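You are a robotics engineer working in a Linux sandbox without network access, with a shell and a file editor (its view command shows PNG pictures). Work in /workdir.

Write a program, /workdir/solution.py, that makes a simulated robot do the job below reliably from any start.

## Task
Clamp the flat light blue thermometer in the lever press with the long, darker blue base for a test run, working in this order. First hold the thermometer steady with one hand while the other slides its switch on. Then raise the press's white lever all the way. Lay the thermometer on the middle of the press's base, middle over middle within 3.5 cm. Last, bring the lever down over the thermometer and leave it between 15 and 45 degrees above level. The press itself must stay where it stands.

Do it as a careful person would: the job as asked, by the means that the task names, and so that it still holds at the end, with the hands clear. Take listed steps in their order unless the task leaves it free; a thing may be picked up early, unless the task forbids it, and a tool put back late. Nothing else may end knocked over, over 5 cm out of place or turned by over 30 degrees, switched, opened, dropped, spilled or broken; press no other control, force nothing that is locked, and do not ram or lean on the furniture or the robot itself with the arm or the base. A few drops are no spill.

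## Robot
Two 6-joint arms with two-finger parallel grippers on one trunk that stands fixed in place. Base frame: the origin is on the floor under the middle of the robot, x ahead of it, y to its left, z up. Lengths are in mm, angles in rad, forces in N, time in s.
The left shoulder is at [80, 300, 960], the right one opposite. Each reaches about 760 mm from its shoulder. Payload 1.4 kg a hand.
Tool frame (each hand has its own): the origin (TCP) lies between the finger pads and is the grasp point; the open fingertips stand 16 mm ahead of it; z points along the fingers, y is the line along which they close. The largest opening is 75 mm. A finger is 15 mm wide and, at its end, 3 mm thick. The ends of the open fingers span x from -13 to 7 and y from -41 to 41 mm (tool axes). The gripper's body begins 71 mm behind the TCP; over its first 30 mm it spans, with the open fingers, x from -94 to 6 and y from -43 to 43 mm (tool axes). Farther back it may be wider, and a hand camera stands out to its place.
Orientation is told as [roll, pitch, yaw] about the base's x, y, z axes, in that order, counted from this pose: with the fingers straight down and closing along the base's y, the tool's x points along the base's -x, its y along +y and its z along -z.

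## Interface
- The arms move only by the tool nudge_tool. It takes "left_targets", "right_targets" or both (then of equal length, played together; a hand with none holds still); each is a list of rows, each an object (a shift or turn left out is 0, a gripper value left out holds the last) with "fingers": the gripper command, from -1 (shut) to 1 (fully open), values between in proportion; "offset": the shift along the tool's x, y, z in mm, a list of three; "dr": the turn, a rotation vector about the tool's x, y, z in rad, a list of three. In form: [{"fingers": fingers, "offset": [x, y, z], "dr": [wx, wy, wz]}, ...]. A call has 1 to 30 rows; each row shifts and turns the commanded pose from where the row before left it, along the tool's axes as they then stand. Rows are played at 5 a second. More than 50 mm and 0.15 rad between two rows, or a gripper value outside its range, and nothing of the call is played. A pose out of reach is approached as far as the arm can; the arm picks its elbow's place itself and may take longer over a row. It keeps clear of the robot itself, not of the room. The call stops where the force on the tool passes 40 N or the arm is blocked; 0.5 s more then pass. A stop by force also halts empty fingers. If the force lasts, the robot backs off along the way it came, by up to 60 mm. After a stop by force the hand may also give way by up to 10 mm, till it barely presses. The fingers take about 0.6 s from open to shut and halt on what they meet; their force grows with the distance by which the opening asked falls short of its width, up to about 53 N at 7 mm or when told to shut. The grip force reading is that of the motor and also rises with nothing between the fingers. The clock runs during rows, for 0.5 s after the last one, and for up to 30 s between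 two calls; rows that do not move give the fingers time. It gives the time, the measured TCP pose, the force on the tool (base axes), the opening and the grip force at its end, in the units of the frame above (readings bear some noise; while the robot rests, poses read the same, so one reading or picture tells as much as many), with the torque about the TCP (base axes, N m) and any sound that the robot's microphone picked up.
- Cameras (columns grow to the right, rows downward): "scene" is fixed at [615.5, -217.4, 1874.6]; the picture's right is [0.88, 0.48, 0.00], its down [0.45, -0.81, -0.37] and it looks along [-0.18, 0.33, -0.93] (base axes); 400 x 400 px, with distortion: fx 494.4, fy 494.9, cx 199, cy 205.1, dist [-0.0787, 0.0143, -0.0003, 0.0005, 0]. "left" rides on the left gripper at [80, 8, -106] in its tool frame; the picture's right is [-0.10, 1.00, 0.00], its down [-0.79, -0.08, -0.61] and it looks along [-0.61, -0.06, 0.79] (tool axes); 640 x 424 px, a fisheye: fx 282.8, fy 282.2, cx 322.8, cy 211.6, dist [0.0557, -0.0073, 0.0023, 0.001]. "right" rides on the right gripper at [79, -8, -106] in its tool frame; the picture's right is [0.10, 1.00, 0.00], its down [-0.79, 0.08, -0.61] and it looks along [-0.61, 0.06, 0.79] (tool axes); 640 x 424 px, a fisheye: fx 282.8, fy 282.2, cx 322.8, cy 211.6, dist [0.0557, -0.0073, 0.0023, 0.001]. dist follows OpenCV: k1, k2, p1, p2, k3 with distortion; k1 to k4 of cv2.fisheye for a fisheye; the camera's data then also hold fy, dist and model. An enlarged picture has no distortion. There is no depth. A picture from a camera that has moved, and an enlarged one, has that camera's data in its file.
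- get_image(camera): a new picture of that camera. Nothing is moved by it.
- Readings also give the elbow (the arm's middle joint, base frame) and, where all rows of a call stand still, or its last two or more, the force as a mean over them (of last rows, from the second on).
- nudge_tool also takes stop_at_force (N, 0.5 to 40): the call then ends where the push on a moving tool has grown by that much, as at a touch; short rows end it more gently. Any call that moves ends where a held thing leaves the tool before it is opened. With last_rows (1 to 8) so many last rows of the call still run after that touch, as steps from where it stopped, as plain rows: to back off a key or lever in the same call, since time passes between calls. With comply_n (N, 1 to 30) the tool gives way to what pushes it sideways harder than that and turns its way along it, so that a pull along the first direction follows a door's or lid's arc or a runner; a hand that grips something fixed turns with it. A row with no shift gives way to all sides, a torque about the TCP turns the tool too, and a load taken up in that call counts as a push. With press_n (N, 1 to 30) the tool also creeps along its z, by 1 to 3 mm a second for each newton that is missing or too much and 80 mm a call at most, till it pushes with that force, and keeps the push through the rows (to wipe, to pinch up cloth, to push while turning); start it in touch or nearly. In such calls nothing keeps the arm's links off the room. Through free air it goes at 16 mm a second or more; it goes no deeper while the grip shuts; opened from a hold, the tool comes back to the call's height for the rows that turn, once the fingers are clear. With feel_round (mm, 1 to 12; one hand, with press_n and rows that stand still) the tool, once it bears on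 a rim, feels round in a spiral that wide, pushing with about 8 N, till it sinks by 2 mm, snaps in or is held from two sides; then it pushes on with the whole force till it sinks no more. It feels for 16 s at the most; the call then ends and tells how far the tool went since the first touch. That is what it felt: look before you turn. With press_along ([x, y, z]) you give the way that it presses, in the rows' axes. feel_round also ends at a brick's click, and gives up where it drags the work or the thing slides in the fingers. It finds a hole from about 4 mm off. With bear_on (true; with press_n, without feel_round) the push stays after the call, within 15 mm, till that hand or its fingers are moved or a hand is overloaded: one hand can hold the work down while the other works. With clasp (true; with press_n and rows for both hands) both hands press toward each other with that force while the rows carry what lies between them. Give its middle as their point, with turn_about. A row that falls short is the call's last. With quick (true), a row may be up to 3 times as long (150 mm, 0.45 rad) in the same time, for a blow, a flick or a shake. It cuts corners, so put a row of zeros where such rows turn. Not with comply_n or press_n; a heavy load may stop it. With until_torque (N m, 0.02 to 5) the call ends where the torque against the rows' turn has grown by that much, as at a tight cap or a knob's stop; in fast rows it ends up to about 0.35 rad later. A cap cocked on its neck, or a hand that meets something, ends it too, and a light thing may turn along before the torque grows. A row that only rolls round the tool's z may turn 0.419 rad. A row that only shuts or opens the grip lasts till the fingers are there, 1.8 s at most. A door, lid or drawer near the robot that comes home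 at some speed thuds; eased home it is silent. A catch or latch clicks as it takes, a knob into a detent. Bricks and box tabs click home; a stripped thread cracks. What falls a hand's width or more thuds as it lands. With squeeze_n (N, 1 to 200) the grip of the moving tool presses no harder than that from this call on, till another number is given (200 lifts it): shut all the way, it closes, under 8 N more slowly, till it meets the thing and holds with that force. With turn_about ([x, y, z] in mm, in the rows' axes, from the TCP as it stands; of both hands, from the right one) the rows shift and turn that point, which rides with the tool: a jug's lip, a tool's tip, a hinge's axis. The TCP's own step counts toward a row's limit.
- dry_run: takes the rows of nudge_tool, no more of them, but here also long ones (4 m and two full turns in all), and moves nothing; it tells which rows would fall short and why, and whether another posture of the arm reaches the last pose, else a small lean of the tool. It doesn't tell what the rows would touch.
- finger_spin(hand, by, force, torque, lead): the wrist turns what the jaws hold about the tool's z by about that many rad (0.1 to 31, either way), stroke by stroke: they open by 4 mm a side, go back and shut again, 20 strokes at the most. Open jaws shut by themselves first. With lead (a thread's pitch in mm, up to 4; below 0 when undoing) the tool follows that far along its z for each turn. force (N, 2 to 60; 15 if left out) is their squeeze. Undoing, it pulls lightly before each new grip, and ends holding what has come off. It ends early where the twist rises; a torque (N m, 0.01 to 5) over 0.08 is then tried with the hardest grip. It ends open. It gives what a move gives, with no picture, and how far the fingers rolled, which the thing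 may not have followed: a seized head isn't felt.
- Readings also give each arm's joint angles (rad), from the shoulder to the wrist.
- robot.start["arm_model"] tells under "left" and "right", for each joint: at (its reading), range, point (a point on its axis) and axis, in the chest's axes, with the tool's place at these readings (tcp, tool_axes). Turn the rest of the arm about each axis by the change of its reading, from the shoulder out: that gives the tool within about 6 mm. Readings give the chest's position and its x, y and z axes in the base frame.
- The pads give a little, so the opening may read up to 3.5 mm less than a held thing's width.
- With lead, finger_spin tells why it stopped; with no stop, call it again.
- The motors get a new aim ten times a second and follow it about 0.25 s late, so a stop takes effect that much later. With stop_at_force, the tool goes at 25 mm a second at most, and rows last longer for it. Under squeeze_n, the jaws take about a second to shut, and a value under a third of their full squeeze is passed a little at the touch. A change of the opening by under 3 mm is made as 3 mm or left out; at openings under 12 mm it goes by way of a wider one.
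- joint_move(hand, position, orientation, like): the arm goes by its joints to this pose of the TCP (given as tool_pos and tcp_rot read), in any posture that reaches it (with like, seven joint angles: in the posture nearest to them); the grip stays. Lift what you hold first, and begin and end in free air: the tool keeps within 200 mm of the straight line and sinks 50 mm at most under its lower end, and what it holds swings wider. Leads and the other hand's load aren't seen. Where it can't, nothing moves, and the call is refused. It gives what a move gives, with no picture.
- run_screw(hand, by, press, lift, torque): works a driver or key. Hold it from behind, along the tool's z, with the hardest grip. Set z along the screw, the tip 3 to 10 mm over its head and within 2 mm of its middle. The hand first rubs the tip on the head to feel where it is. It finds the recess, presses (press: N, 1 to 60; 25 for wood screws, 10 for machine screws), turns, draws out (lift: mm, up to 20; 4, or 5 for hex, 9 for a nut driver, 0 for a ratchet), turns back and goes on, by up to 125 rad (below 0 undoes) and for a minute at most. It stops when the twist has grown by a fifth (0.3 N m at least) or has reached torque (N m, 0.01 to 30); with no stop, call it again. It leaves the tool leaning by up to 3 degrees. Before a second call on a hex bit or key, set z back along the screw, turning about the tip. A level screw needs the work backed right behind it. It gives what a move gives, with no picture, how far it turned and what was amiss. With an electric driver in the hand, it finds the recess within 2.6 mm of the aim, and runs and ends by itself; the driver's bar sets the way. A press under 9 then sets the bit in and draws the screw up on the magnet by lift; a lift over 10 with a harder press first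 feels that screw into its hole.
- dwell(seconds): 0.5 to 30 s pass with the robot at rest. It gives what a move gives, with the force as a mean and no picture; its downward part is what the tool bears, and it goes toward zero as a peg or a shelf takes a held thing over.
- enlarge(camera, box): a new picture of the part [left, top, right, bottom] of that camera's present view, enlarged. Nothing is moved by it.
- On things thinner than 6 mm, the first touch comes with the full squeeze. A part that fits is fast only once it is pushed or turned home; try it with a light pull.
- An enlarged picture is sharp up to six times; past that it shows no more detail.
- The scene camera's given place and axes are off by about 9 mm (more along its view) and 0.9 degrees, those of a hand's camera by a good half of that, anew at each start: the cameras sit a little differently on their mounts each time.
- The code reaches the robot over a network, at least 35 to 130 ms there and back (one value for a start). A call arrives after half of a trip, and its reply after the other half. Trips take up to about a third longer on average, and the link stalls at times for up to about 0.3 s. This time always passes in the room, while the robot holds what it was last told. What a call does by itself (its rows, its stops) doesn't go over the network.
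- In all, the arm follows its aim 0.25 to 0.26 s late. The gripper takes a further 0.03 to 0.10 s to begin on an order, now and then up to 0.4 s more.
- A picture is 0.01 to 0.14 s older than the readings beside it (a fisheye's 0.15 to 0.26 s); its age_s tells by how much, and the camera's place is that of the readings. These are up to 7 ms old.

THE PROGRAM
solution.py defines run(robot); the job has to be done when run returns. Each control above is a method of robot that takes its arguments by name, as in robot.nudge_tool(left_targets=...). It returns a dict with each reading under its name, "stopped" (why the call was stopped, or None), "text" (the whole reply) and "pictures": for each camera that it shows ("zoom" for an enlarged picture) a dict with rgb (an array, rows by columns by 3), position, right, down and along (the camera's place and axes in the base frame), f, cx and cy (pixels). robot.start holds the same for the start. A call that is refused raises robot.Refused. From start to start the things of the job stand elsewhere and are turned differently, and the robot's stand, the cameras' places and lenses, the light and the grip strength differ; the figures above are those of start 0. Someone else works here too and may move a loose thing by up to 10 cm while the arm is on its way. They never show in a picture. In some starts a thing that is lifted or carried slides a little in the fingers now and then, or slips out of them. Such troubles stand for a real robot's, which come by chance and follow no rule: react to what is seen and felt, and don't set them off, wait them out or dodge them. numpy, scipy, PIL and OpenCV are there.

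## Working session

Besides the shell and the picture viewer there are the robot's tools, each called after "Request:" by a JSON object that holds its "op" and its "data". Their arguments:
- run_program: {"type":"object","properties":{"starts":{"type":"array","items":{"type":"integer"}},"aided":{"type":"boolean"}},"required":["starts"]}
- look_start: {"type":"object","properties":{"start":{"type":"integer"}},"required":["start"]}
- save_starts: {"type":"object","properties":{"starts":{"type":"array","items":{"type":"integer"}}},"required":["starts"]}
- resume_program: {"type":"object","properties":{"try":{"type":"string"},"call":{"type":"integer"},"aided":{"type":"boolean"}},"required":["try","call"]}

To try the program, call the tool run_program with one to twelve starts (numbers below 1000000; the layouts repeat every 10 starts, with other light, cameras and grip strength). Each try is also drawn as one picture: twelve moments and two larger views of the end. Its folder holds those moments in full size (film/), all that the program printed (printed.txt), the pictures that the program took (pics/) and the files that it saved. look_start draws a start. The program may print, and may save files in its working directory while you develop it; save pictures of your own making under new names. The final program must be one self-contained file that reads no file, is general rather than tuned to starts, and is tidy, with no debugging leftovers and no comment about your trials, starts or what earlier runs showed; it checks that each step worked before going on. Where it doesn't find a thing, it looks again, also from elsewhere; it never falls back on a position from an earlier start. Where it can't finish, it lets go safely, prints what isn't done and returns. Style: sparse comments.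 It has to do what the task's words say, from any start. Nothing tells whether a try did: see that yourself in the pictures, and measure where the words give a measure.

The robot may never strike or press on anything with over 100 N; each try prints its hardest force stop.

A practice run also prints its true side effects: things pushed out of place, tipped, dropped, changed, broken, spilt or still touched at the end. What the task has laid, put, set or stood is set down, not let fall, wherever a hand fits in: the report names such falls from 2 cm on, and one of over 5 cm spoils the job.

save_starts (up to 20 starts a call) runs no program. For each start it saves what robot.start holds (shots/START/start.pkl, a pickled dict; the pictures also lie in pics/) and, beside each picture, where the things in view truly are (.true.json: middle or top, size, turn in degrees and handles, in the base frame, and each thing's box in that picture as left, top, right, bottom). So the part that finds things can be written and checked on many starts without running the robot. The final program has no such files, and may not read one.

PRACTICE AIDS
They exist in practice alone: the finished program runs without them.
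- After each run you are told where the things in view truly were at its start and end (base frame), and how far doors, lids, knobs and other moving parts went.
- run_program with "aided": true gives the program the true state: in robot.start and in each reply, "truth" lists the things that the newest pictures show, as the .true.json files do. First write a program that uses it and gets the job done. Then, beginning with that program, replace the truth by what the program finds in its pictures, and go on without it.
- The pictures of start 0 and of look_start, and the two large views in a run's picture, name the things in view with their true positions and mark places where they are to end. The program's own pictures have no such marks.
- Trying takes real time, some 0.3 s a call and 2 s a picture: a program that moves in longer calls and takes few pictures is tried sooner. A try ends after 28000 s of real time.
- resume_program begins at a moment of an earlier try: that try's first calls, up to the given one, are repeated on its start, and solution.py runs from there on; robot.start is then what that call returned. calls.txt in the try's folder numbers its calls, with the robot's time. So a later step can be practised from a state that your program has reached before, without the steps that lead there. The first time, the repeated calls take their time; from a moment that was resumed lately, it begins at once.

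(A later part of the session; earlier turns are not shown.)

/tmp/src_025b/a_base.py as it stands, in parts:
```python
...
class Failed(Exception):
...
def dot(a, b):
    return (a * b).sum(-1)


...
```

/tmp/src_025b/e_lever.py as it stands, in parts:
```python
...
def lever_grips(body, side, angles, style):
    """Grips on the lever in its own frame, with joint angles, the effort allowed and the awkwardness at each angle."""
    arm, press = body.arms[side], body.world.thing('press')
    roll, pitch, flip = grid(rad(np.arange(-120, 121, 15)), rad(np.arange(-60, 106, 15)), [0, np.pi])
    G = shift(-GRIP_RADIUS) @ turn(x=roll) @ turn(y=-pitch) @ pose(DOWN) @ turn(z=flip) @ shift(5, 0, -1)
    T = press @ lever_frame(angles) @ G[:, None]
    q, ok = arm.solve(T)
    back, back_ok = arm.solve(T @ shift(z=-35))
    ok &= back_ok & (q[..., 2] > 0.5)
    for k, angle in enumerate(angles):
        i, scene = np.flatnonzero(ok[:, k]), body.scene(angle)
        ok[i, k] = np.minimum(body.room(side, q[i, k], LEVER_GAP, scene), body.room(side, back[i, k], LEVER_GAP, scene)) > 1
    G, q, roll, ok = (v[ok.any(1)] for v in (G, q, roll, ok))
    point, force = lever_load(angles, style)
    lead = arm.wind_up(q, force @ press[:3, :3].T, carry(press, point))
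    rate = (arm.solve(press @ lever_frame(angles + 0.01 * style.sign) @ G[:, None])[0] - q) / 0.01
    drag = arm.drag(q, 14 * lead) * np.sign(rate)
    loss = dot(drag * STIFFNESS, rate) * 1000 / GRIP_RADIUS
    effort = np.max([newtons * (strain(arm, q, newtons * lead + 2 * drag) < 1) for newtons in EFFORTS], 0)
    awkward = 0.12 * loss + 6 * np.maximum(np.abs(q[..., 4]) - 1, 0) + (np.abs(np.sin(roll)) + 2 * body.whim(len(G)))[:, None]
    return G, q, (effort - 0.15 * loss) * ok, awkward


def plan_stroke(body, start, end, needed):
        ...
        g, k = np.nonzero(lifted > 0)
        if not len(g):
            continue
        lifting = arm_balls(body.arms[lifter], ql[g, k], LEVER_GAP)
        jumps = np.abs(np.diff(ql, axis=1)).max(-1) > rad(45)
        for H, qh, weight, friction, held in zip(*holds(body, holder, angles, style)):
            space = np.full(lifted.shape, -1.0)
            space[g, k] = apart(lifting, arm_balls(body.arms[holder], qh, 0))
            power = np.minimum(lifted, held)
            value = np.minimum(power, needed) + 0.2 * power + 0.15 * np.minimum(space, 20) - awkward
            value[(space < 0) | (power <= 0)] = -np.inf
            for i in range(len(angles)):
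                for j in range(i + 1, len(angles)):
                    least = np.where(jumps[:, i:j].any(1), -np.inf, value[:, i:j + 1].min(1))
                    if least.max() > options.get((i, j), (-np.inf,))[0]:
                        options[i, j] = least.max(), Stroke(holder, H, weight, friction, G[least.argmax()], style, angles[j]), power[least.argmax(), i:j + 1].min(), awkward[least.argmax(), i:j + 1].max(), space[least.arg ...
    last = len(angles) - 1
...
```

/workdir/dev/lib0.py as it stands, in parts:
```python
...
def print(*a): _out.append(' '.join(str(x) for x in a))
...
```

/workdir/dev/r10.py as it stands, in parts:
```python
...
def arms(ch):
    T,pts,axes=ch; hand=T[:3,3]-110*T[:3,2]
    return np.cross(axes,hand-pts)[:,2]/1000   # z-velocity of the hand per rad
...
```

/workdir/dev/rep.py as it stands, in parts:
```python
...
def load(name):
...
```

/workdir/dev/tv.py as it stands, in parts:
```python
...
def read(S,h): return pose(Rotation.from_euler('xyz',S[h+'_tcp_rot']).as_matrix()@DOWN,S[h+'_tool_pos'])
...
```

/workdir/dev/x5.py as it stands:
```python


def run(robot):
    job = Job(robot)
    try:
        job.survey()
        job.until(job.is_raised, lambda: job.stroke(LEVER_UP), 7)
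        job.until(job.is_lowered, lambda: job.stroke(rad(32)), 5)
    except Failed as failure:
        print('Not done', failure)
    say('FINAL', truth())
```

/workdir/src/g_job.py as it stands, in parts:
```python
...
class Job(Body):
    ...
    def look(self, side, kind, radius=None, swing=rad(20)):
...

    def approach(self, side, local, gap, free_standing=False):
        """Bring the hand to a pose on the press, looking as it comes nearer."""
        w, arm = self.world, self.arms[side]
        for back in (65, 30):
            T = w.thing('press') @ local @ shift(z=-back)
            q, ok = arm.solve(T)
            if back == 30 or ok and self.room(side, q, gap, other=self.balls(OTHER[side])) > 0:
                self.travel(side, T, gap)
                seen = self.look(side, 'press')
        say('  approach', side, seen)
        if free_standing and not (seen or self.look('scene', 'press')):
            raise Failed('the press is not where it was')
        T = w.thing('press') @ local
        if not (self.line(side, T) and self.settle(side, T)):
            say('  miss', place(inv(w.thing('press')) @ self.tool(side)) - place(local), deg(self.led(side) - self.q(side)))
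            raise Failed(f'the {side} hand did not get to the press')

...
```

```bash
cd /workdir && python - <<'E'
p='src/g_job.py'; s=open(p).read()
s=s.replace('''    def approach(self, side, local, gap, free_standing=False):
        """Bring the hand to a pose on the press, looking as it comes nearer."""
        w, arm = self.world, self.arms[side]
''','''    def approach(self, side, local, gap, free_standing=False):
        """Bring the hand to a pose on the press, looking as it comes nearer."""
        w, arm, seen = self.world, self.arms[side], False
''')
s=s.replace('''                seen = self.look(side, 'press')
''','''                seen |= self.look(side, 'press')
''')
s=s.replace('''        if free_standing and not (seen or self.look('scene', 'press')):
            raise Failed('the press is not where it was')
''','''        if free_standing and not seen:
            raise Failed('the holding hand did not see the press')
''')
open(p,'w').write(s)
E
export OMP_NUM_THREADS=1; (python dev/off.py up > /tmp/up0.txt &  python dev/off.py dn > /tmp/dn0.txt; wait); cat /tmp/up0.txt /tmp/dn0.txt
sed -i 's/grid(rad(np.arange(-120, 121, 15)), rad(np.arange(-60, 106, 15)), \[0, np.pi\])/grid(rad(np.arange(-180, 180, 15)), rad(np.arange(-60, 91, 15)), [0, np.pi])/; s/power = np.minimum(lifted, held)/power = np.minimum(lifted, 1.25 * held)/' src/e_lever.py
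(python dev/off.py up > /tmp/up1.txt &  python dev/off.py dn > /tmp/dn1.txt; wait); cat /tmp/up1.txt /tmp/dn1.txt
```

```text
0 UP [30l p18 a3.3 s6 W26+ sl0] [40l p19 a5.6 s8 W26+ sl0] [80l p17 a2.7 s20 W26+ sl0] at -40,14 lean 38 gz [ 0.   0.9 -0.5] 17
1 UP [40r p12 a5.2 s1 W14- sl25] [80l p10 a2.3 s29 W32- sl0] at -56,-14 lean 54 gz [ 0.7  0.4 -0.6] 12
2 UP [30r p18 a3.6 s3 W18- sl25] [80l p16 a2.5 s7 W28+ sl0] at -70,7 lean 54 gz [-0.5  0.2 -0.8] 19
3 UP [40r p22 a3.7 s4 W28- sl25] [80r p18 a4.2 s11 W24+ sl0] at -56,-7 lean 48 gz [ 0.  -1.  -0.3] 22
4 UP [30l p17 a2.0 s0 W32- sl0] [80l p20 a2.3 s28 W28+ sl0] at -82,14 lean 54 gz [ 0.   0.9 -0.5] 25
5 UP [40r p16 a2.2 s2 W22- sl25] [80r p14 a2.2 s23 W18+ sl0] at -24,14 lean 60 gz [-0.5 -0.2 -0.8] 15
6 UP [30r p22 a2.5 s8 W28- sl25] [50r p22 a2.7 s15 W26+ sl0] [80r p20 a2.1 s43 W26+ sl0] at -40,-7 lean 48 gz [-0.3 -0.8 -0.5] 24
7 UP [40r p22 a2.5 s9 W30- sl25] [80r p18 a2.7 s15 W24+ sl0] at -56,-7 lean 54 gz [ 0.  -1.  -0.3] 26
8 UP [30r p20 a3.1 s1 W22- sl25] [80r p14 a2.3 s9 W18+ sl0] at -70,-7 lean 60 gz [-0.3 -0.8 -0.5] 14
9 UP [20l p24 a3.8 s6 W26- sl25] [80r p20 a2.4 s2 W26+ sl0] at -56,7 lean 54 gz [ 0.9  0.4 -0.3] 28
0 DN [61l p17 a2.4 s24 W26+ sl10] [52r p22 a2.4 s19 W20+ sl33] [33r p24 a2.5 s26 W22- sl33] at 31,7 lean 38 gz [-0.3  1.  -0. ] 5
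1 DN [61l p13 a1.3 s20 W28+ sl10] [33r p14 a3.2 s3 W12- sl33] at 38,-7 lean 38 gz [-0.5  0.6 -0.6] 4
2 DN [33r p18 a1.3 s10 W20+ sl33] at -58,14 lean 38 gz [ 0.  0. -1.] 7
3 DN [61l p20 a2.6 s41 W24+ sl10] [33r p21 a3.0 s28 W32- sl33] at 31,7 lean 38 gz [0.  0.9 0.5] 5
4 DN [52l p19 a1.7 s19 W28+ sl33] [33r p23 a2.1 s30 W16- sl33] at -58,7 lean 32 gz [0.  1.  0.3] 8
5 DN [61r p18 a1.4 s31 W22+ sl33] [33r p19 a3.4 s26 W22+ sl33] at -58,21 lean 32 gz [ 0.3 -0.2 -0.9] 6
6 DN [52r p19 a2.8 s25 W22+ sl10] [33r p21 a2.0 s27 W26- sl33] at 31,0 lean 38 gz [ 0.  -1.  -0.3] 6
7 DN [61l p23 a2.5 s21 W28+ sl10] [33r p23 a2.8 s27 W30- sl33] at 31,7 lean 32 gz [0.  0.9 0.5] 7
8 DN [52r p15 a1.8 s17 W22+ sl33] [33r p19 a2.6 s30 W24- sl33] at -58,-21 lean 32 gz [-0.3 -1.  -0. ] 3
9 DN [52r p21 a1.8 s30 W28+ sl33] [33r p23 a1.3 s25 W30- sl33] at -58,-14 lean 25 gz [ 0.5 -0.6 -0.6] 8
0 UP [40r p20 a5.4 s15 W20- sl25] [80l p17 a2.7 s20 W26+ sl0] at -40,-7 lean 54 gz [ 0.9 -0.5 -0.1] 20
1 UP [40r p15 a5.2 s1 W14- sl25] [80l p10 a2.3 s51 W30- sl0] at -56,-14 lean 54 gz [ 0.7  0.4 -0.6] 13
2 UP [30r p19 a3.6 s3 W18- sl25] [80r p18 a2.5 s2 W18+ sl0] at -70,7 lean 54 gz [-0.5  0.2 -0.8] 20
3 UP [50r p22 a4.1 s1 W22+ sl0] [80r p22 a4.2 s32 W24+ sl0] at -56,-14 lean 38 gz [ 0.  -1.  -0.3] 25
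4 UP [20r p22 a3.3 s2 W18- sl25] [80l p21 a2.2 s6 W28+ sl0] at -56,-7 lean 48 gz [ 0.7  0.  -0.7] 24
5 UP [50r p15 a2.2 s2 W22- sl25] [80r p18 a2.1 s51 W18+ sl0] at -24,14 lean 60 gz [-0.5 -0.2 -0.8] 14
6 UP [40r p25 a3.1 s8 W28- sl25] [60r p24 a3.4 s26 W26+ sl0] [80r p25 a2.4 s43 W26+ sl0] at -40,-7 lean 48 gz [-0.3 -0.8 -0.5] 23
7 UP [50r p22 a4.3 s13 W24+ sl0] [80r p22 a3.2 s21 W24+ sl0] at -40,-14 lean 38 gz [ 0.  -0.9 -0.5] 29
8 UP [30r p20 a3.1 s1 W22- sl25] [80r p17 a4.0 s18 W18+ sl0] at -70,-7 lean 60 gz [-0.3 -0.8 -0.5] 15
9 UP [20l p25 a3.7 s25 W30- sl25] [80r p23 a3.0 s4 W26+ sl0] at -24,14 lean 54 gz [ 0.9  0.5 -0.1] 27
0 DN [61l p19 a1.6 s14 W26+ sl10] [52r p22 a2.4 s19 W20+ sl33] [33r p24 a2.5 s26 W22- sl33] at 31,7 lean 38 gz [0.  0.5 0.9] 5
1 DN [61l p13 a1.3 s20 W28+ sl10] [33r p18 a2.7 s36 W12- sl33] at 38,-7 lean 38 gz [-0.5  0.6 -0.6] 4
2 DN [33r p22 a1.3 s10 W20+ sl33] at -58,14 lean 38 gz [ 0.  0. -1.] 8
3 DN [61l p21 a2.0 s35 W24+ sl10] [33r p21 a3.0 s28 W32- sl33] at 31,7 lean 38 gz [0.  0.7 0.7] 6
4 DN [52l p20 a3.4 s24 W32- sl33] [33r p23 a2.1 s30 W16- sl33] at -58,-21 lean 48 gz [0.3 0.8 0.5] 8
5 DN [61r p22 a1.4 s31 W22+ sl33] [33r p19 a3.4 s26 W22+ sl33] at -58,21 lean 32 gz [ 0.3 -0.2 -0.9] 6
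6 DN [52l p23 a3.5 s19 W22+ sl10] [33r p21 a2.0 s27 W26- sl33] at 38,7 lean 38 gz [0.3 0.7 0.7] 7
7 DN [61l p25 a1.9 s26 W26+ sl10] [33r p23 a2.8 s27 W30- sl33] at 31,7 lean 38 gz [0.  0.7 0.7] 8
8 DN [61l p22 a1.9 s7 W20+ sl10] [52l p21 a2.2 s35 W20+ sl10] [33r p19 a2.6 s30 W24- sl33] at 31,7 lean 38 gz [ 0. -0.  1.] 4
9 DN [52r p23 a2.2 s29 W28+ sl33] [33r p23 a1.3 s25 W30- sl33] at -58,-14 lean 25 gz [ 0.3 -0.7 -0.7] 9
```

```bash
cd /workdir && grep -n "arange(-180, 180\|1.25 \* held" src/e_lever.py | cut -c1-80; cat dev/off4.py; OMP_NUM_THREADS=1 python dev/off4.py 1
```

```text
86:    roll, pitch, flip = grid(rad(np.arange(-180, 180, 15)), rad(np.arange(-60
121:            power = np.minimum(lifted, 1.25 * held)
import sys; sys.argv.append('x')
exec(open('/workdir/dev/off.py').read().split("if __name__")[0])
np.set_printoptions(precision=0)
for k in map(int,sys.argv[1].split(',')):
    b=body(LAY[k],lambda w:shift(500,-260,880)); angles=rad(np.arange(0,81,10.))
    for side in SIDES:
        for st in STYLES[:2]:
            H,qh,W,fr,held=holds(b,side,angles,st); G,ql,lifted,awk=lever_grips(b,side,angles,st)
            hi=fr>.3
            print(k,side[0],int(deg(st.slant)),'hold+',held[hi].max(0,initial=0),'W',W[hi].max(initial=0),'hold-',held[~hi].max(0,initial=0),'lift',lifted.max(0,initial=0))
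1 l 0 hold+ [22. 26. 26. 24. 24. 24. 22. 22. 20.] W 28.0 hold- [30. 30. 22. 18. 14. 14. 12. 12. 12.] lift [29. 30. 29. 29. 28. 28. 28. 28. 29.]
1 l 25 hold+ [22. 24. 24. 24. 24. 22. 22. 22. 20.] W 28.0 hold- [30. 30. 30. 30. 24. 18. 14. 12. 12.] lift [29. 30. 29. 29. 28. 27. 26. 28. 29.]
1 r 0 hold+ [0. 0. 0. 0. 0. 0. 0. 0. 0.] W 0.0 hold- [14. 14. 10.  8.  6.  6.  6.  6.  6.] lift [ 9. 10. 11.  9. 10. 12. 15. 19. 21.]
1 r 25 hold+ [0. 0. 0. 0. 0. 0. 0. 0. 0.] W 0.0 hold- [14. 14. 14. 14. 12.  8.  6.  6.  6.] lift [ 9. 10.  9.  7.  8. 10. 11. 17. 21.]
```

```bash
cd /workdir && cat > dev/r16.py <<'E'
import pickle,glob,numpy as np,collections
res=collections.defaultdict(list)
for d in sorted(glob.glob('/workdir/runs/0*')):
    try: L=pickle.load(open(d+'/log.pkl','rb'))
    except Exception as e: continue
    last=None; F=collections.defaultdict(list)
    for e in L:
        if len(e)!=3 or not isinstance(e[2],dict): continue
        k,kw,rep=e; T={t['name']:t for t in rep.get('truth') or []}
        if 'pill crusher lever' not in T or 'pill crusher' not in T: continue
        a=T['pill crusher lever'].get('now'); yaw=np.radians(T['pill crusher']['yaw'])
        if k=='nudge_tool' and last is not None and a is not None and 0.7<abs(a-last)<8 and 3<a<75 and 'left_ft_force' in rep:
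            s=max(('left','right'),key=lambda s:rep[s+'_tool_pos'][2]); r=np.radians(a)
            t=np.array([np.sin(r)*np.cos(yaw),np.sin(r)*np.sin(yaw),np.cos(r)])
            F[('up' if a>last else 'dn')+s[0]].append(abs(np.dot(rep[s+'_ft_force'],t)))
        last=a
    st=int(d.split('start')[-1])
    if F: res[st%10].append(f"{d.split('/')[-1][:3]}/{st}: "+' '.join(f'{k}{np.median(v):.0f}' for k,v in F.items() if len(v)>2))
    del L
for k in sorted(res): print(k,' | '.join(res[k]))
E
python dev/r16.py
```

```text
0 017/200: upl21 | 025/200: upl21
1 017/201: upl17 dnr12 upr13 | 025/201: upl15
2 017/202: upl15 upr21 | 025/202: upl14
3 017/203: upl14 upr16 dnl11 dnr10
4 017/204: upr9 dnr7
5 025/205: upl10 dnl11 dnr11
6 015/6: upl17 | 016/6: upr17 upl16 dnl11
7 017/207: upr15 upl16 dnr12 dnl12
8 017/208: upl17 dnl15 | 025/208: upl18 dnl14
9 017/209: upl13 dnl8
```

```bash
cd /workdir && cat src/[a-g]_*.py dev/x5.py dev/hook.py > solution.py && python -m py_compile solution.py && echo ok
```

```text
ok
```

Request:
{"op": "run_program", "data": {"starts": [200,210,201,211,221,202,212,215], "aided": true}}

```text
start 200: the program ran to its end; ended at 564 s after 384 calls; force stops 0; side effects: pill press was pushed out of place; picture: runs/026_start200/film.png
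truly, at the start (base frame, mm): bath thermometer middle [591.0, -47.0, 891.0], turned -90.0 degrees; bath thermometer switch middle [556.0, -41.0, 907.0], slid to 0.0 (shut 0.0, open 13.0); pill crusher lever middle [577.0, 121.0, 926.0], turned to -0.0 degrees (shut 0.0, open 80.0); pill crusher middle [572.0, 123.0, 910.0], turned -22.0 degrees; brush cup middle [548.0, -530.0, 928.0], turned 0.0 degrees; press-on nail holder middle [678.0, 280.0, 894.0], turned -90.0 degrees; heated hair brush switch middle [698.0, -271.0, 916.0], slid to -0.0 (shut 0.0, open 13.0); powder brush middle [520.0, -650.0, 888.0], turned 0.0 degrees; comb middle [683.0, -450.0, 883.0], turned -90.0 degrees; heat mat middle [698.0, -180.0, 881.0], turned -90.0 degrees; nail lamp start button middle [693.0, 415.0, 968.0], slid to -0.0 (shut 0.0, open 3.0); heated hair brush middle [698.0, -180.0, 901.0], turned -90.0 degrees; left vanity bench cupboard door middle [437.0, 380.0, 495.0], turned to 0.0 degrees (shut 0.0, open 94.0); press-on nail holder middle [733.0, 280.0, 894.0], turned -90.0 degrees; powder brush middle [520.0, -685.0, 888.0], turned 0.0 degrees
truly, at the end (base frame, mm): bath thermometer middle [591.0, -47.0, 891.0], turned -90.0 degrees; bath thermometer switch middle [556.0, -41.0, 907.0], slid to 0.0 (shut 0.0, open 13.0); pill crusher lever middle [511.0, 210.0, 982.0], turned to 44.4 degrees (shut 0.0, open 80.0); pill crusher middle [486.0, 214.0, 910.0], turned -9.0 degrees; brush cup middle [548.0, -530.0, 928.0], turned 0.0 degrees; press-on nail holder middle [678.0, 280.0, 894.0], turned -90.0 degrees; nail lamp start button middle [693.0, 415.0, 968.0], slid to -0.0 (shut 0.0, open 3.0); powder brush middle [520.0, -650.0, 888.0], turned 0.0 degrees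; comb middle [683.0, -450.0, 883.0], turned -90.0 degrees
truly, parts that move: bath thermometer switch slides from 0 (shut) to 13 (open) mm: 0 at the start, 0 to 0 on the way, 0 at the end; pill crusher lever turns from 0 (shut) to 80 (open) degrees: -0 at the start, -0 to 79.9 on the way, 44.4 at the end; heated hair brush switch slides from 0 (shut) to 13 (open) mm: -0 at the start, -0 to -0 on the way, -0 at the end; nail lamp start button slides from 0 (shut) to 3 (open) mm: -0 at the start, -0 to -0 on the way, -0 at the end; left vanity bench cupboard door turns from 0 (shut) to 94 (open) degrees: 0 at the start, 0 to 0 on the way, 0 at the end; powder compact lid turns from 0 (shut) to 125 (open) degrees: -0 at the start, -0 to -0 on the way, -0 at the end; make-up mirror switch slides from 0 (shut) to 13 (open) mm: 0 at the start, 0 to 0 on the way, 0 at the end; make-up mirror head turns from 0 (shut) to 30 (open) degrees: 0 at the start, 0 to 0 on the way, 0 at the end
Not done the arms were stopped at the lever

start 210: the program ran to its end; ended at 719 s after 397 calls; force stops 0; side effects: pill press on the floor; pill press was pushed out of place; pill press was dropped, not set down; picture: runs/026_start210/film.png
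truly, at the start (base frame, mm): bath thermometer middle [591.0, -47.0, 891.0], turned -90.0 degrees; bath thermometer switch middle [556.0, -41.0, 907.0], slid to 0.0 (shut 0.0, open 13.0); pill crusher lever middle [577.0, 121.0, 926.0], turned to -0.0 degrees (shut 0.0, open 80.0); pill crusher middle [572.0, 123.0, 910.0], turned -22.0 degrees; brush cup middle [548.0, -530.0, 928.0], turned 0.0 degrees; press-on nail holder middle [678.0, 280.0, 894.0], turned -90.0 degrees; heated hair brush switch middle [698.0, -271.0, 916.0], slid to -0.0 (shut 0.0, open 13.0); powder brush middle [520.0, -650.0, 888.0], turned 0.0 degrees; comb middle [683.0, -450.0, 883.0], turned -90.0 degrees; heat mat middle [698.0, -180.0, 881.0], turned -90.0 degrees; nail lamp start button middle [693.0, 415.0, 968.0], slid to -0.0 (shut 0.0, open 3.0); heated hair brush middle [698.0, -180.0, 901.0], turned -90.0 degrees; left vanity bench cupboard door middle [437.0, 380.0, 495.0], turned to 0.0 degrees (shut 0.0, open 94.0); press-on nail holder middle [733.0, 280.0, 894.0], turned -90.0 degrees; powder brush middle [520.0, -685.0, 888.0], turned 0.0 degrees
truly, at the end (base frame, mm): bath thermometer middle [591.0, -47.0, 891.0], turned -90.0 degrees; bath thermometer switch middle [556.0, -41.0, 907.0], slid to 0.0 (shut 0.0, open 13.0); pill crusher lever middle [416.0, 502.0, 67.0], turned to 15.7 degrees (shut 0.0, open 80.0); pill crusher middle [415.0, 509.0, 30.0], turned -79.0 degrees; brush cup middle [548.0, -530.0, 928.0], turned 0.0 degrees; press-on nail holder middle [678.0, 280.0, 894.0], turned -90.0 degrees; heated hair brush switch middle [698.0, -271.0, 916.0], slid to -0.0 (shut 0.0, open 13.0); nail lamp start button middle [693.0, 415.0, 968.0], slid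 to -0.0 (shut 0.0, open 3.0); powder brush middle [520.0, -650.0, 888.0], turned 0.0 degrees; comb middle [683.0, -450.0, 883.0], turned -90.0 degrees; heat mat middle [698.0, -180.0, 881.0], turned -90.0 degrees; heated hair brush middle [698.0, -180.0, 901.0], turned -90.0 degrees
truly, parts that move: bath thermometer switch slides from 0 (shut) to 13 (open) mm: 0 at the start, 0 to 0 on the way, 0 at the end; pill crusher lever turns from 0 (shut) to 80 (open) degrees: -0 at the start, -0 to 80 on the way, 15.7 at the end; heated hair brush switch slides from 0 (shut) to 13 (open) mm: -0 at the start, -0 to -0 on the way, -0 at the end; nail lamp start button slides from 0 (shut) to 3 (open) mm: -0 at the start, -0 to -0 on the way, -0 at the end; left vanity bench cupboard door turns from 0 (shut) to 94 (open) degrees: 0 at the start, 0 to 0 on the way, 0 at the end; powder compact lid turns from 0 (shut) to 125 (open) degrees: -0 at the start, -0 to -0 on the way, -0 at the end; make-up mirror switch slides from 0 (shut) to 13 (open) mm: 0 at the start, 0 to 0 on the way, 0 at the end; make-up mirror head turns from 0 (shut) to 30 (open) degrees: 0 at the start, 0 to 0 on the way, 0 at the end
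Not done the press was not found

start 201: the program ran to its end; ended at 409 s after 266 calls; force stops 0; side effects: pill press was pushed out of place; picture: runs/026_start201/film.png
truly, at the start (base frame, mm): bath thermometer middle [540.0, -86.0, 891.0], turned -90.0 degrees; bath thermometer switch middle [505.0, -80.0, 907.0], slid to 0.0 (shut 0.0, open 13.0); pill crusher lever middle [574.0, 188.0, 926.0], turned to -0.0 degrees (shut 0.0, open 80.0); pill crusher middle [572.0, 193.0, 910.0], turned -64.0 degrees; brush cup middle [548.0, -480.0, 928.0], turned 0.0 degrees; powder brush middle [520.0, -600.0, 888.0], turned 0.0 degrees; press-on nail holder middle [678.0, 330.0, 894.0], turned -90.0 degrees; powder brush middle [520.0, -635.0, 888.0], turned 0.0 degrees; comb middle [683.0, -400.0, 883.0], turned -90.0 degrees; heated hair brush switch middle [698.0, -221.0, 916.0], slid to -0.0 (shut 0.0, open 13.0); heat mat middle [698.0, -130.0, 881.0], turned -90.0 degrees; press-on nail holder middle [733.0, 330.0, 894.0], turned -90.0 degrees; nail lamp start button middle [693.0, 465.0, 968.0], slid to -0.0 (shut 0.0, open 3.0); left vanity bench cupboard door middle [437.0, 430.0, 495.0], turned to 0.0 degrees (shut 0.0, open 94.0); heated hair brush middle [698.0, -130.0, 901.0], turned -90.0 degrees
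truly, at the end (base frame, mm): bath thermometer middle [540.0, -86.0, 891.0], turned -90.0 degrees; bath thermometer switch middle [505.0, -80.0, 907.0], slid to 0.0 (shut 0.0, open 13.0); pill crusher lever middle [542.0, 27.0, 966.0], turned to 29.6 degrees (shut 0.0, open 80.0); pill crusher middle [528.0, 29.0, 910.0], turned -6.0 degrees; brush cup middle [548.0, -480.0, 928.0], turned 0.0 degrees; powder brush middle [520.0, -600.0, 888.0], turned 0.0 degrees; press-on nail holder middle [678.0, 330.0, 894.0], turned -90.0 degrees; powder brush middle [520.0, -635.0, 888.0], turned 0.0 degrees; comb middle [683.0, -400.0, 883.0], turned -90.0 degrees; heated hair brush switch middle [709.0, -242.0, 916.0], slid to 0.0 (shut 0.0, open 13.0); nail lamp start button middle [693.0, 465.0, 968.0], slid to -0.0 (shut 0.0, open 3.0); press-on nail holder middle [733.0, 330.0, 894.0], turned -90.0 degrees
truly, parts that move: bath thermometer switch slides from 0 (shut) to 13 (open) mm: 0 at the start, 0 to 0 on the way, 0 at the end; pill crusher lever turns from 0 (shut) to 80 (open) degrees: -0 at the start, -0 to 80 on the way, 29.6 at the end; heated hair brush switch slides from 0 (shut) to 13 (open) mm: -0 at the start, -0 to -0 on the way, 0 at the end; nail lamp start button slides from 0 (shut) to 3 (open) mm: -0 at the start, -0 to -0 on the way, -0 at the end; left vanity bench cupboard door turns from 0 (shut) to 94 (open) degrees: 0 at the start, 0 to 0 on the way, 0 at the end; powder compact lid turns from 0 (shut) to 125 (open) degrees: -0 at the start, -0 to -0 on the way, -0 at the end; make-up mirror switch slides from 0 (shut) to 13 (open) mm: 0 at the start, 0 to 0 on the way, 0 at the end; brush washer start button slides from 0 (shut) to 3 (open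) mm: -0 at the start, -0 to -0 on the way, -0 at the end

start 211: the program ran to its end; ended at 768 s after 398 calls; force stops 0; side effects: pill press tipped; pill press on the floor; pill press was pushed out of place; pill press was dropped, not set down; picture: runs/026_start211/film.png
truly, at the start (base frame, mm): bath thermometer middle [540.0, -86.0, 891.0], turned -90.0 degrees; bath thermometer switch middle [505.0, -80.0, 907.0], slid to 0.0 (shut 0.0, open 13.0); pill crusher lever middle [574.0, 188.0, 926.0], turned to -0.0 degrees (shut 0.0, open 80.0); pill crusher middle [572.0, 193.0, 910.0], turned -64.0 degrees; brush cup middle [548.0, -480.0, 928.0], turned 0.0 degrees; powder brush middle [520.0, -600.0, 888.0], turned 0.0 degrees; press-on nail holder middle [678.0, 330.0, 894.0], turned -90.0 degrees; powder brush middle [520.0, -635.0, 888.0], turned 0.0 degrees; comb middle [683.0, -400.0, 883.0], turned -90.0 degrees; heated hair brush switch middle [698.0, -221.0, 916.0], slid to -0.0 (shut 0.0, open 13.0); heat mat middle [698.0, -130.0, 881.0], turned -90.0 degrees; press-on nail holder middle [733.0, 330.0, 894.0], turned -90.0 degrees; nail lamp start button middle [693.0, 465.0, 968.0], slid to -0.0 (shut 0.0, open 3.0); left vanity bench cupboard door middle [437.0, 430.0, 495.0], turned to 0.0 degrees (shut 0.0, open 94.0); heated hair brush middle [698.0, -130.0, 901.0], turned -90.0 degrees
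truly, at the end (base frame, mm): bath thermometer middle [540.0, -86.0, 891.0], turned -90.0 degrees; bath thermometer switch middle [505.0, -80.0, 907.0], slid to 0.0 (shut 0.0, open 13.0); pill crusher lever middle [365.0, 8.0, 21.0], turned to 10.0 degrees (shut 0.0, open 80.0); pill crusher middle [378.0, -16.0, 31.0], turned -163.0 degrees; brush cup middle [548.0, -480.0, 928.0], turned 0.0 degrees; powder brush middle [520.0, -600.0, 888.0], turned 0.0 degrees; press-on nail holder middle [678.0, 330.0, 894.0], turned -90.0 degrees; powder brush middle [520.0, -635.0, 888.0], turned 0.0 degrees; nail lamp start button middle [693.0, 465.0, 968.0], slid to -0.0 (shut 0.0, open 3.0); heated hair brush switch middle [698.0, -221.0, 916.0], slid to -0.0 (shut 0.0, open 13.0); comb middle [683.0, -400.0, 883.0], turned -90.0 degrees; press-on nail holder middle [733.0, 330.0, 894.0], turned -90.0 degrees
truly, parts that move: bath thermometer switch slides from 0 (shut) to 13 (open) mm: 0 at the start, 0 to 0 on the way, 0 at the end; pill crusher lever turns from 0 (shut) to 80 (open) degrees: -0 at the start, -0 to 80 on the way, 10 at the end; heated hair brush switch slides from 0 (shut) to 13 (open) mm: -0 at the start, -0 to -0 on the way, -0 at the end; nail lamp start button slides from 0 (shut) to 3 (open) mm: -0 at the start, -0 to -0 on the way, -0 at the end; left vanity bench cupboard door turns from 0 (shut) to 94 (open) degrees: 0 at the start, 0 to 0 on the way, 0 at the end; powder compact lid turns from 0 (shut) to 125 (open) degrees: -0 at the start, -0 to -0 on the way, -0 at the end; make-up mirror switch slides from 0 (shut) to 13 (open) mm: 0 at the start, 0 to 0 on the way, 0 at the end; brush washer start button slides from 0 (shut) to 3 (open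) mm: -0 at the start, -0 to -0 on the way, -0 at the end
Not done the press was not found

start 221: the program ran to its end; ended at 576 s after 335 calls; force stops 0; side effects: pill press tipped; pill press on the floor; pill press was pushed out of place; pill press was dropped, not set down; picture: runs/026_start221/film.png
truly, at the start (base frame, mm): bath thermometer middle [540.0, -86.0, 891.0], turned -90.0 degrees; bath thermometer switch middle [505.0, -80.0, 907.0], slid to 0.0 (shut 0.0, open 13.0); pill crusher lever middle [574.0, 188.0, 926.0], turned to -0.0 degrees (shut 0.0, open 80.0); pill crusher middle [572.0, 193.0, 910.0], turned -64.0 degrees; brush cup middle [548.0, -480.0, 928.0], turned 0.0 degrees; powder brush middle [520.0, -600.0, 888.0], turned 0.0 degrees; press-on nail holder middle [678.0, 330.0, 894.0], turned -90.0 degrees; powder brush middle [520.0, -635.0, 888.0], turned 0.0 degrees; comb middle [683.0, -400.0, 883.0], turned -90.0 degrees; heated hair brush switch middle [698.0, -221.0, 916.0], slid to -0.0 (shut 0.0, open 13.0); heat mat middle [698.0, -130.0, 881.0], turned -90.0 degrees; press-on nail holder middle [733.0, 330.0, 894.0], turned -90.0 degrees; nail lamp start button middle [693.0, 465.0, 968.0], slid to -0.0 (shut 0.0, open 3.0); left vanity bench cupboard door middle [437.0, 430.0, 495.0], turned to 0.0 degrees (shut 0.0, open 94.0); heated hair brush middle [698.0, -130.0, 901.0], turned -90.0 degrees
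truly, at the end (base frame, mm): bath thermometer middle [540.0, -86.0, 891.0], turned -90.0 degrees; bath thermometer switch middle [505.0, -80.0, 907.0], slid to 0.0 (shut 0.0, open 13.0); pill crusher lever middle [273.0, 171.0, 46.0], turned to 1.9 degrees (shut 0.0, open 80.0); pill crusher middle [265.0, 187.0, 53.0], turned -127.0 degrees; brush cup middle [548.0, -480.0, 928.0], turned 0.0 degrees; powder brush middle [520.0, -600.0, 888.0], turned 0.0 degrees; powder brush middle [520.0, -635.0, 888.0], turned 0.0 degrees; heated hair brush switch middle [698.0, -221.0, 916.0], slid to -0.0 (shut 0.0, open 13.0); comb middle [683.0, -400.0, 883.0], turned -90.0 degrees
truly, parts that move: bath thermometer switch slides from 0 (shut) to 13 (open) mm: 0 at the start, 0 to 0 on the way, 0 at the end; pill crusher lever turns from 0 (shut) to 80 (open) degrees: -0 at the start, -0 to 80 on the way, 1.9 at the end; heated hair brush switch slides from 0 (shut) to 13 (open) mm: -0 at the start, -0 to -0 on the way, -0 at the end; nail lamp start button slides from 0 (shut) to 3 (open) mm: -0 at the start, -0 to -0 on the way, -0 at the end; left vanity bench cupboard door turns from 0 (shut) to 94 (open) degrees: 0 at the start, 0 to 0 on the way, 0 at the end; powder compact lid turns from 0 (shut) to 125 (open) degrees: -0 at the start, -0 to -0 on the way, -0 at the end; make-up mirror switch slides from 0 (shut) to 13 (open) mm: 0 at the start, 0 to 0 on the way, 0 at the end; brush washer start button slides from 0 (shut) to 3 (open) mm: -0 at the start, -0 to -0 on the way, -0 at the end
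Not done no free way for the left hand

start 202: the program ran to its end; ended at 237 s after 157 calls; force stops 0; side effects: none; picture: runs/026_start202/film.png
truly, at the start (base frame, mm): bath thermometer middle [473.0, -78.0, 891.0], turned -90.0 degrees; bath thermometer switch middle [438.0, -72.0, 907.0], slid to 0.0 (shut 0.0, open 13.0); pill crusher lever middle [485.0, 167.0, 926.0], turned to -0.0 degrees (shut 0.0, open 80.0); pill crusher middle [489.0, 163.0, 910.0], turned 134.0 degrees; brush cup middle [498.0, -480.0, 928.0], turned 0.0 degrees; press-on nail holder middle [628.0, 330.0, 894.0], turned -90.0 degrees; powder brush middle [470.0, -600.0, 888.0], turned 0.0 degrees; comb middle [633.0, -400.0, 883.0], turned -90.0 degrees; heated hair brush switch middle [648.0, -221.0, 916.0], slid to -0.0 (shut 0.0, open 13.0); powder brush middle [470.0, -635.0, 888.0], turned 0.0 degrees; press-on nail holder middle [683.0, 330.0, 894.0], turned -90.0 degrees; nail lamp start button middle [643.0, 465.0, 968.0], slid to -0.0 (shut 0.0, open 3.0); heat mat middle [648.0, -130.0, 881.0], turned -90.0 degrees; heated hair brush middle [648.0, -130.0, 901.0], turned -90.0 degrees; left vanity bench cupboard door middle [387.0, 430.0, 495.0], turned to 0.0 degrees (shut 0.0, open 94.0); nail lamp middle [673.0, 510.0, 922.0], turned -90.0 degrees
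truly, at the end (base frame, mm): bath thermometer middle [473.0, -78.0, 891.0], turned -90.0 degrees; bath thermometer switch middle [438.0, -72.0, 907.0], slid to 0.0 (shut 0.0, open 13.0); pill crusher lever middle [476.0, 178.0, 970.0], turned to 33.6 degrees (shut 0.0, open 80.0); pill crusher middle [488.0, 166.0, 910.0], turned 133.0 degrees; brush cup middle [498.0, -480.0, 928.0], turned 0.0 degrees; press-on nail holder middle [628.0, 330.0, 894.0], turned -90.0 degrees; powder brush middle [470.0, -600.0, 888.0], turned 0.0 degrees; heated hair brush switch middle [648.0, -221.0, 916.0], slid to -0.0 (shut 0.0, open 13.0); nail lamp start button middle [643.0, 465.0, 968.0], slid to -0.0 (shut 0.0, open 3.0); comb middle [633.0, -400.0, 883.0], turned -90.0 degrees; press-on nail holder middle [683.0, 330.0, 894.0], turned -90.0 degrees; powder brush middle [470.0, -635.0, 888.0], turned 0.0 degrees; heat mat middle [648.0, -130.0, 881.0], turned -90.0 degrees; heated hair brush middle [648.0, -130.0, 901.0], turned -90.0 degrees; nail lamp middle [673.0, 510.0, 922.0], turned -90.0 degrees
truly, parts that move: bath thermometer switch slides from 0 (shut) to 13 (open) mm: 0 at the start, 0 to 0 on the way, 0 at the end; pill crusher lever turns from 0 (shut) to 80 (open) degrees: -0 at the start, -0 to 79.1 on the way, 33.6 at the end; heated hair brush switch slides from 0 (shut) to 13 (open) mm: -0 at the start, -0 to -0 on the way, -0 at the end; nail lamp start button slides from 0 (shut) to 3 (open) mm: -0 at the start, -0 to -0 on the way, -0 at the end; left vanity bench cupboard door turns from 0 (shut) to 94 (open) degrees: 0 at the start, 0 to 0 on the way, 0 at the end; powder compact lid turns from 0 (shut) to 125 (open) degrees: -0 at the start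, -0 to -0 on the way, -0 at the end; brush washer start button slides from 0 (shut) to 3 (open) mm: -0 at the start, -0 to -0 on the way, -0 at the end; felt bit turns from 0 (shut) to 360 (open) degrees: -0 at the start, -0 to -0 on the way, -0 at the end

start 212: the program ran to its end; ended at 243 s after 155 calls; force stops 0; side effects: none; picture: runs/026_start212/film.png
truly, at the start (base frame, mm): bath thermometer middle [473.0, -78.0, 891.0], turned -90.0 degrees; bath thermometer switch middle [438.0, -72.0, 907.0], slid to 0.0 (shut 0.0, open 13.0); pill crusher lever middle [485.0, 167.0, 926.0], turned to -0.0 degrees (shut 0.0, open 80.0); pill crusher middle [489.0, 163.0, 910.0], turned 134.0 degrees; brush cup middle [498.0, -480.0, 928.0], turned 0.0 degrees; press-on nail holder middle [628.0, 330.0, 894.0], turned -90.0 degrees; powder brush middle [470.0, -600.0, 888.0], turned 0.0 degrees; comb middle [633.0, -400.0, 883.0], turned -90.0 degrees; heated hair brush switch middle [648.0, -221.0, 916.0], slid to -0.0 (shut 0.0, open 13.0); powder brush middle [470.0, -635.0, 888.0], turned 0.0 degrees; press-on nail holder middle [683.0, 330.0, 894.0], turned -90.0 degrees; nail lamp start button middle [643.0, 465.0, 968.0], slid to -0.0 (shut 0.0, open 3.0); heat mat middle [648.0, -130.0, 881.0], turned -90.0 degrees; heated hair brush middle [648.0, -130.0, 901.0], turned -90.0 degrees; left vanity bench cupboard door middle [387.0, 430.0, 495.0], turned to 0.0 degrees (shut 0.0, open 94.0); nail lamp middle [673.0, 510.0, 922.0], turned -90.0 degrees
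truly, at the end (base frame, mm): bath thermometer middle [473.0, -78.0, 891.0], turned -90.0 degrees; bath thermometer switch middle [438.0, -72.0, 907.0], slid to 0.0 (shut 0.0, open 13.0); pill crusher lever middle [474.0, 178.0, 971.0], turned to 33.8 degrees (shut 0.0, open 80.0); pill crusher middle [486.0, 166.0, 910.0], turned 135.0 degrees; brush cup middle [498.0, -480.0, 928.0], turned 0.0 degrees; press-on nail holder middle [628.0, 330.0, 894.0], turned -90.0 degrees; powder brush middle [470.0, -600.0, 888.0], turned 0.0 degrees; heated hair brush switch middle [648.0, -221.0, 916.0], slid to -0.0 (shut 0.0, open 13.0); comb middle [633.0, -400.0, 883.0], turned -90.0 degrees; nail lamp start button middle [643.0, 465.0, 968.0], slid to -0.0 (shut 0.0, open 3.0); powder brush middle [470.0, -635.0, 888.0], turned 0.0 degrees; press-on nail holder middle [683.0, 330.0, 894.0], turned -90.0 degrees; heat mat middle [648.0, -130.0, 881.0], turned -90.0 degrees; heated hair brush middle [648.0, -130.0, 901.0], turned -90.0 degrees; nail lamp middle [673.0, 510.0, 922.0], turned -90.0 degrees
truly, parts that move: bath thermometer switch slides from 0 (shut) to 13 (open) mm: 0 at the start, 0 to 0 on the way, 0 at the end; pill crusher lever turns from 0 (shut) to 80 (open) degrees: -0 at the start, -0 to 80 on the way, 33.8 at the end; heated hair brush switch slides from 0 (shut) to 13 (open) mm: -0 at the start, -0 to -0 on the way, -0 at the end; nail lamp start button slides from 0 (shut) to 3 (open) mm: -0 at the start, -0 to -0 on the way, -0 at the end; left vanity bench cupboard door turns from 0 (shut) to 94 (open) degrees: 0 at the start, 0 to 0 on the way, 0 at the end; powder compact lid turns from 0 (shut) to 125 (open) degrees: -0 at the start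, -0 to -0 on the way, -0 at the end; brush washer start button slides from 0 (shut) to 3 (open) mm: -0 at the start, -0 to -0 on the way, -0 at the end; felt bit turns from 0 (shut) to 360 (open) degrees: -0 at the start, -0 to -0 on the way, -0 at the end

start 215: the program ran to its end; ended at 282 s after 198 calls; force stops 0; side effects: none; picture: runs/026_start215/film.png
truly, at the start (base frame, mm): bath thermometer middle [545.0, -128.0, 891.0], turned -90.0 degrees; bath thermometer switch middle [510.0, -122.0, 907.0], slid to 0.0 (shut 0.0, open 13.0); pill crusher lever middle [541.0, 144.0, 926.0], turned to -0.0 degrees (shut 0.0, open 80.0); pill crusher middle [542.0, 139.0, 910.0], turned 104.0 degrees; brush cup middle [498.0, -480.0, 928.0], turned 0.0 degrees; press-on nail holder middle [628.0, 330.0, 894.0], turned -90.0 degrees; powder brush middle [470.0, -600.0, 888.0], turned 0.0 degrees; comb middle [633.0, -400.0, 883.0], turned -90.0 degrees; heated hair brush switch middle [648.0, -221.0, 916.0], slid to -0.0 (shut 0.0, open 13.0); powder brush middle [470.0, -635.0, 888.0], turned 0.0 degrees; press-on nail holder middle [683.0, 330.0, 894.0], turned -90.0 degrees; heat mat middle [648.0, -130.0, 881.0], turned -90.0 degrees; nail lamp start button middle [643.0, 465.0, 968.0], slid to -0.0 (shut 0.0, open 3.0); heated hair brush middle [648.0, -130.0, 901.0], turned -90.0 degrees; left vanity bench cupboard door middle [387.0, 430.0, 495.0], turned to 0.0 degrees (shut 0.0, open 94.0); nail lamp middle [673.0, 510.0, 922.0], turned -90.0 degrees
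truly, at the end (base frame, mm): bath thermometer middle [545.0, -128.0, 891.0], turned -90.0 degrees; bath thermometer switch middle [510.0, -122.0, 907.0], slid to 0.0 (shut 0.0, open 13.0); pill crusher lever middle [533.0, 166.0, 967.0], turned to 30.8 degrees (shut 0.0, open 80.0); pill crusher middle [536.0, 152.0, 910.0], turned 104.0 degrees; brush cup middle [498.0, -480.0, 928.0], turned 0.0 degrees; powder brush middle [470.0, -600.0, 888.0], turned 0.0 degrees; press-on nail holder middle [628.0, 330.0, 894.0], turned -90.0 degrees; heated hair brush switch middle [648.0, -221.0, 916.0], slid to -0.0 (shut 0.0, open 13.0); comb middle [633.0, -400.0, 883.0], turned -90.0 degrees; nail lamp start button middle [643.0, 465.0, 968.0], slid to -0.0 (shut 0.0, open 3.0); powder brush middle [470.0, -635.0, 888.0], turned 0.0 degrees; heat mat middle [648.0, -130.0, 881.0], turned -90.0 degrees; heated hair brush middle [648.0, -130.0, 901.0], turned -90.0 degrees; press-on nail holder middle [683.0, 330.0, 894.0], turned -90.0 degrees
truly, parts that move: bath thermometer switch slides from 0 (shut) to 13 (open) mm: 0 at the start, 0 to 0 on the way, 0 at the end; pill crusher lever turns from 0 (shut) to 80 (open) degrees: -0 at the start, -0 to 80 on the way, 30.8 at the end; heated hair brush switch slides from 0 (shut) to 13 (open) mm: -0 at the start, -0 to -0 on the way, -0 at the end; nail lamp start button slides from 0 (shut) to 3 (open) mm: -0 at the start, -0 to -0 on the way, -0 at the end; left vanity bench cupboard door turns from 0 (shut) to 94 (open) degrees: 0 at the start, 0 to 0 on the way, 0 at the end; powder compact lid turns from 0 (shut) to 125 (open) degrees: -0 at the start, -0 to -0 on the way, -0 at the end; make-up mirror switch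 slides from 0 (shut) to 13 (open) mm: 0 at the start, 0 to 0 on the way, 0 at the end; brush washer start button slides from 0 (shut) to 3 (open) mm: -0 at the start, -0 to -0 on the way, -0 at the end
```

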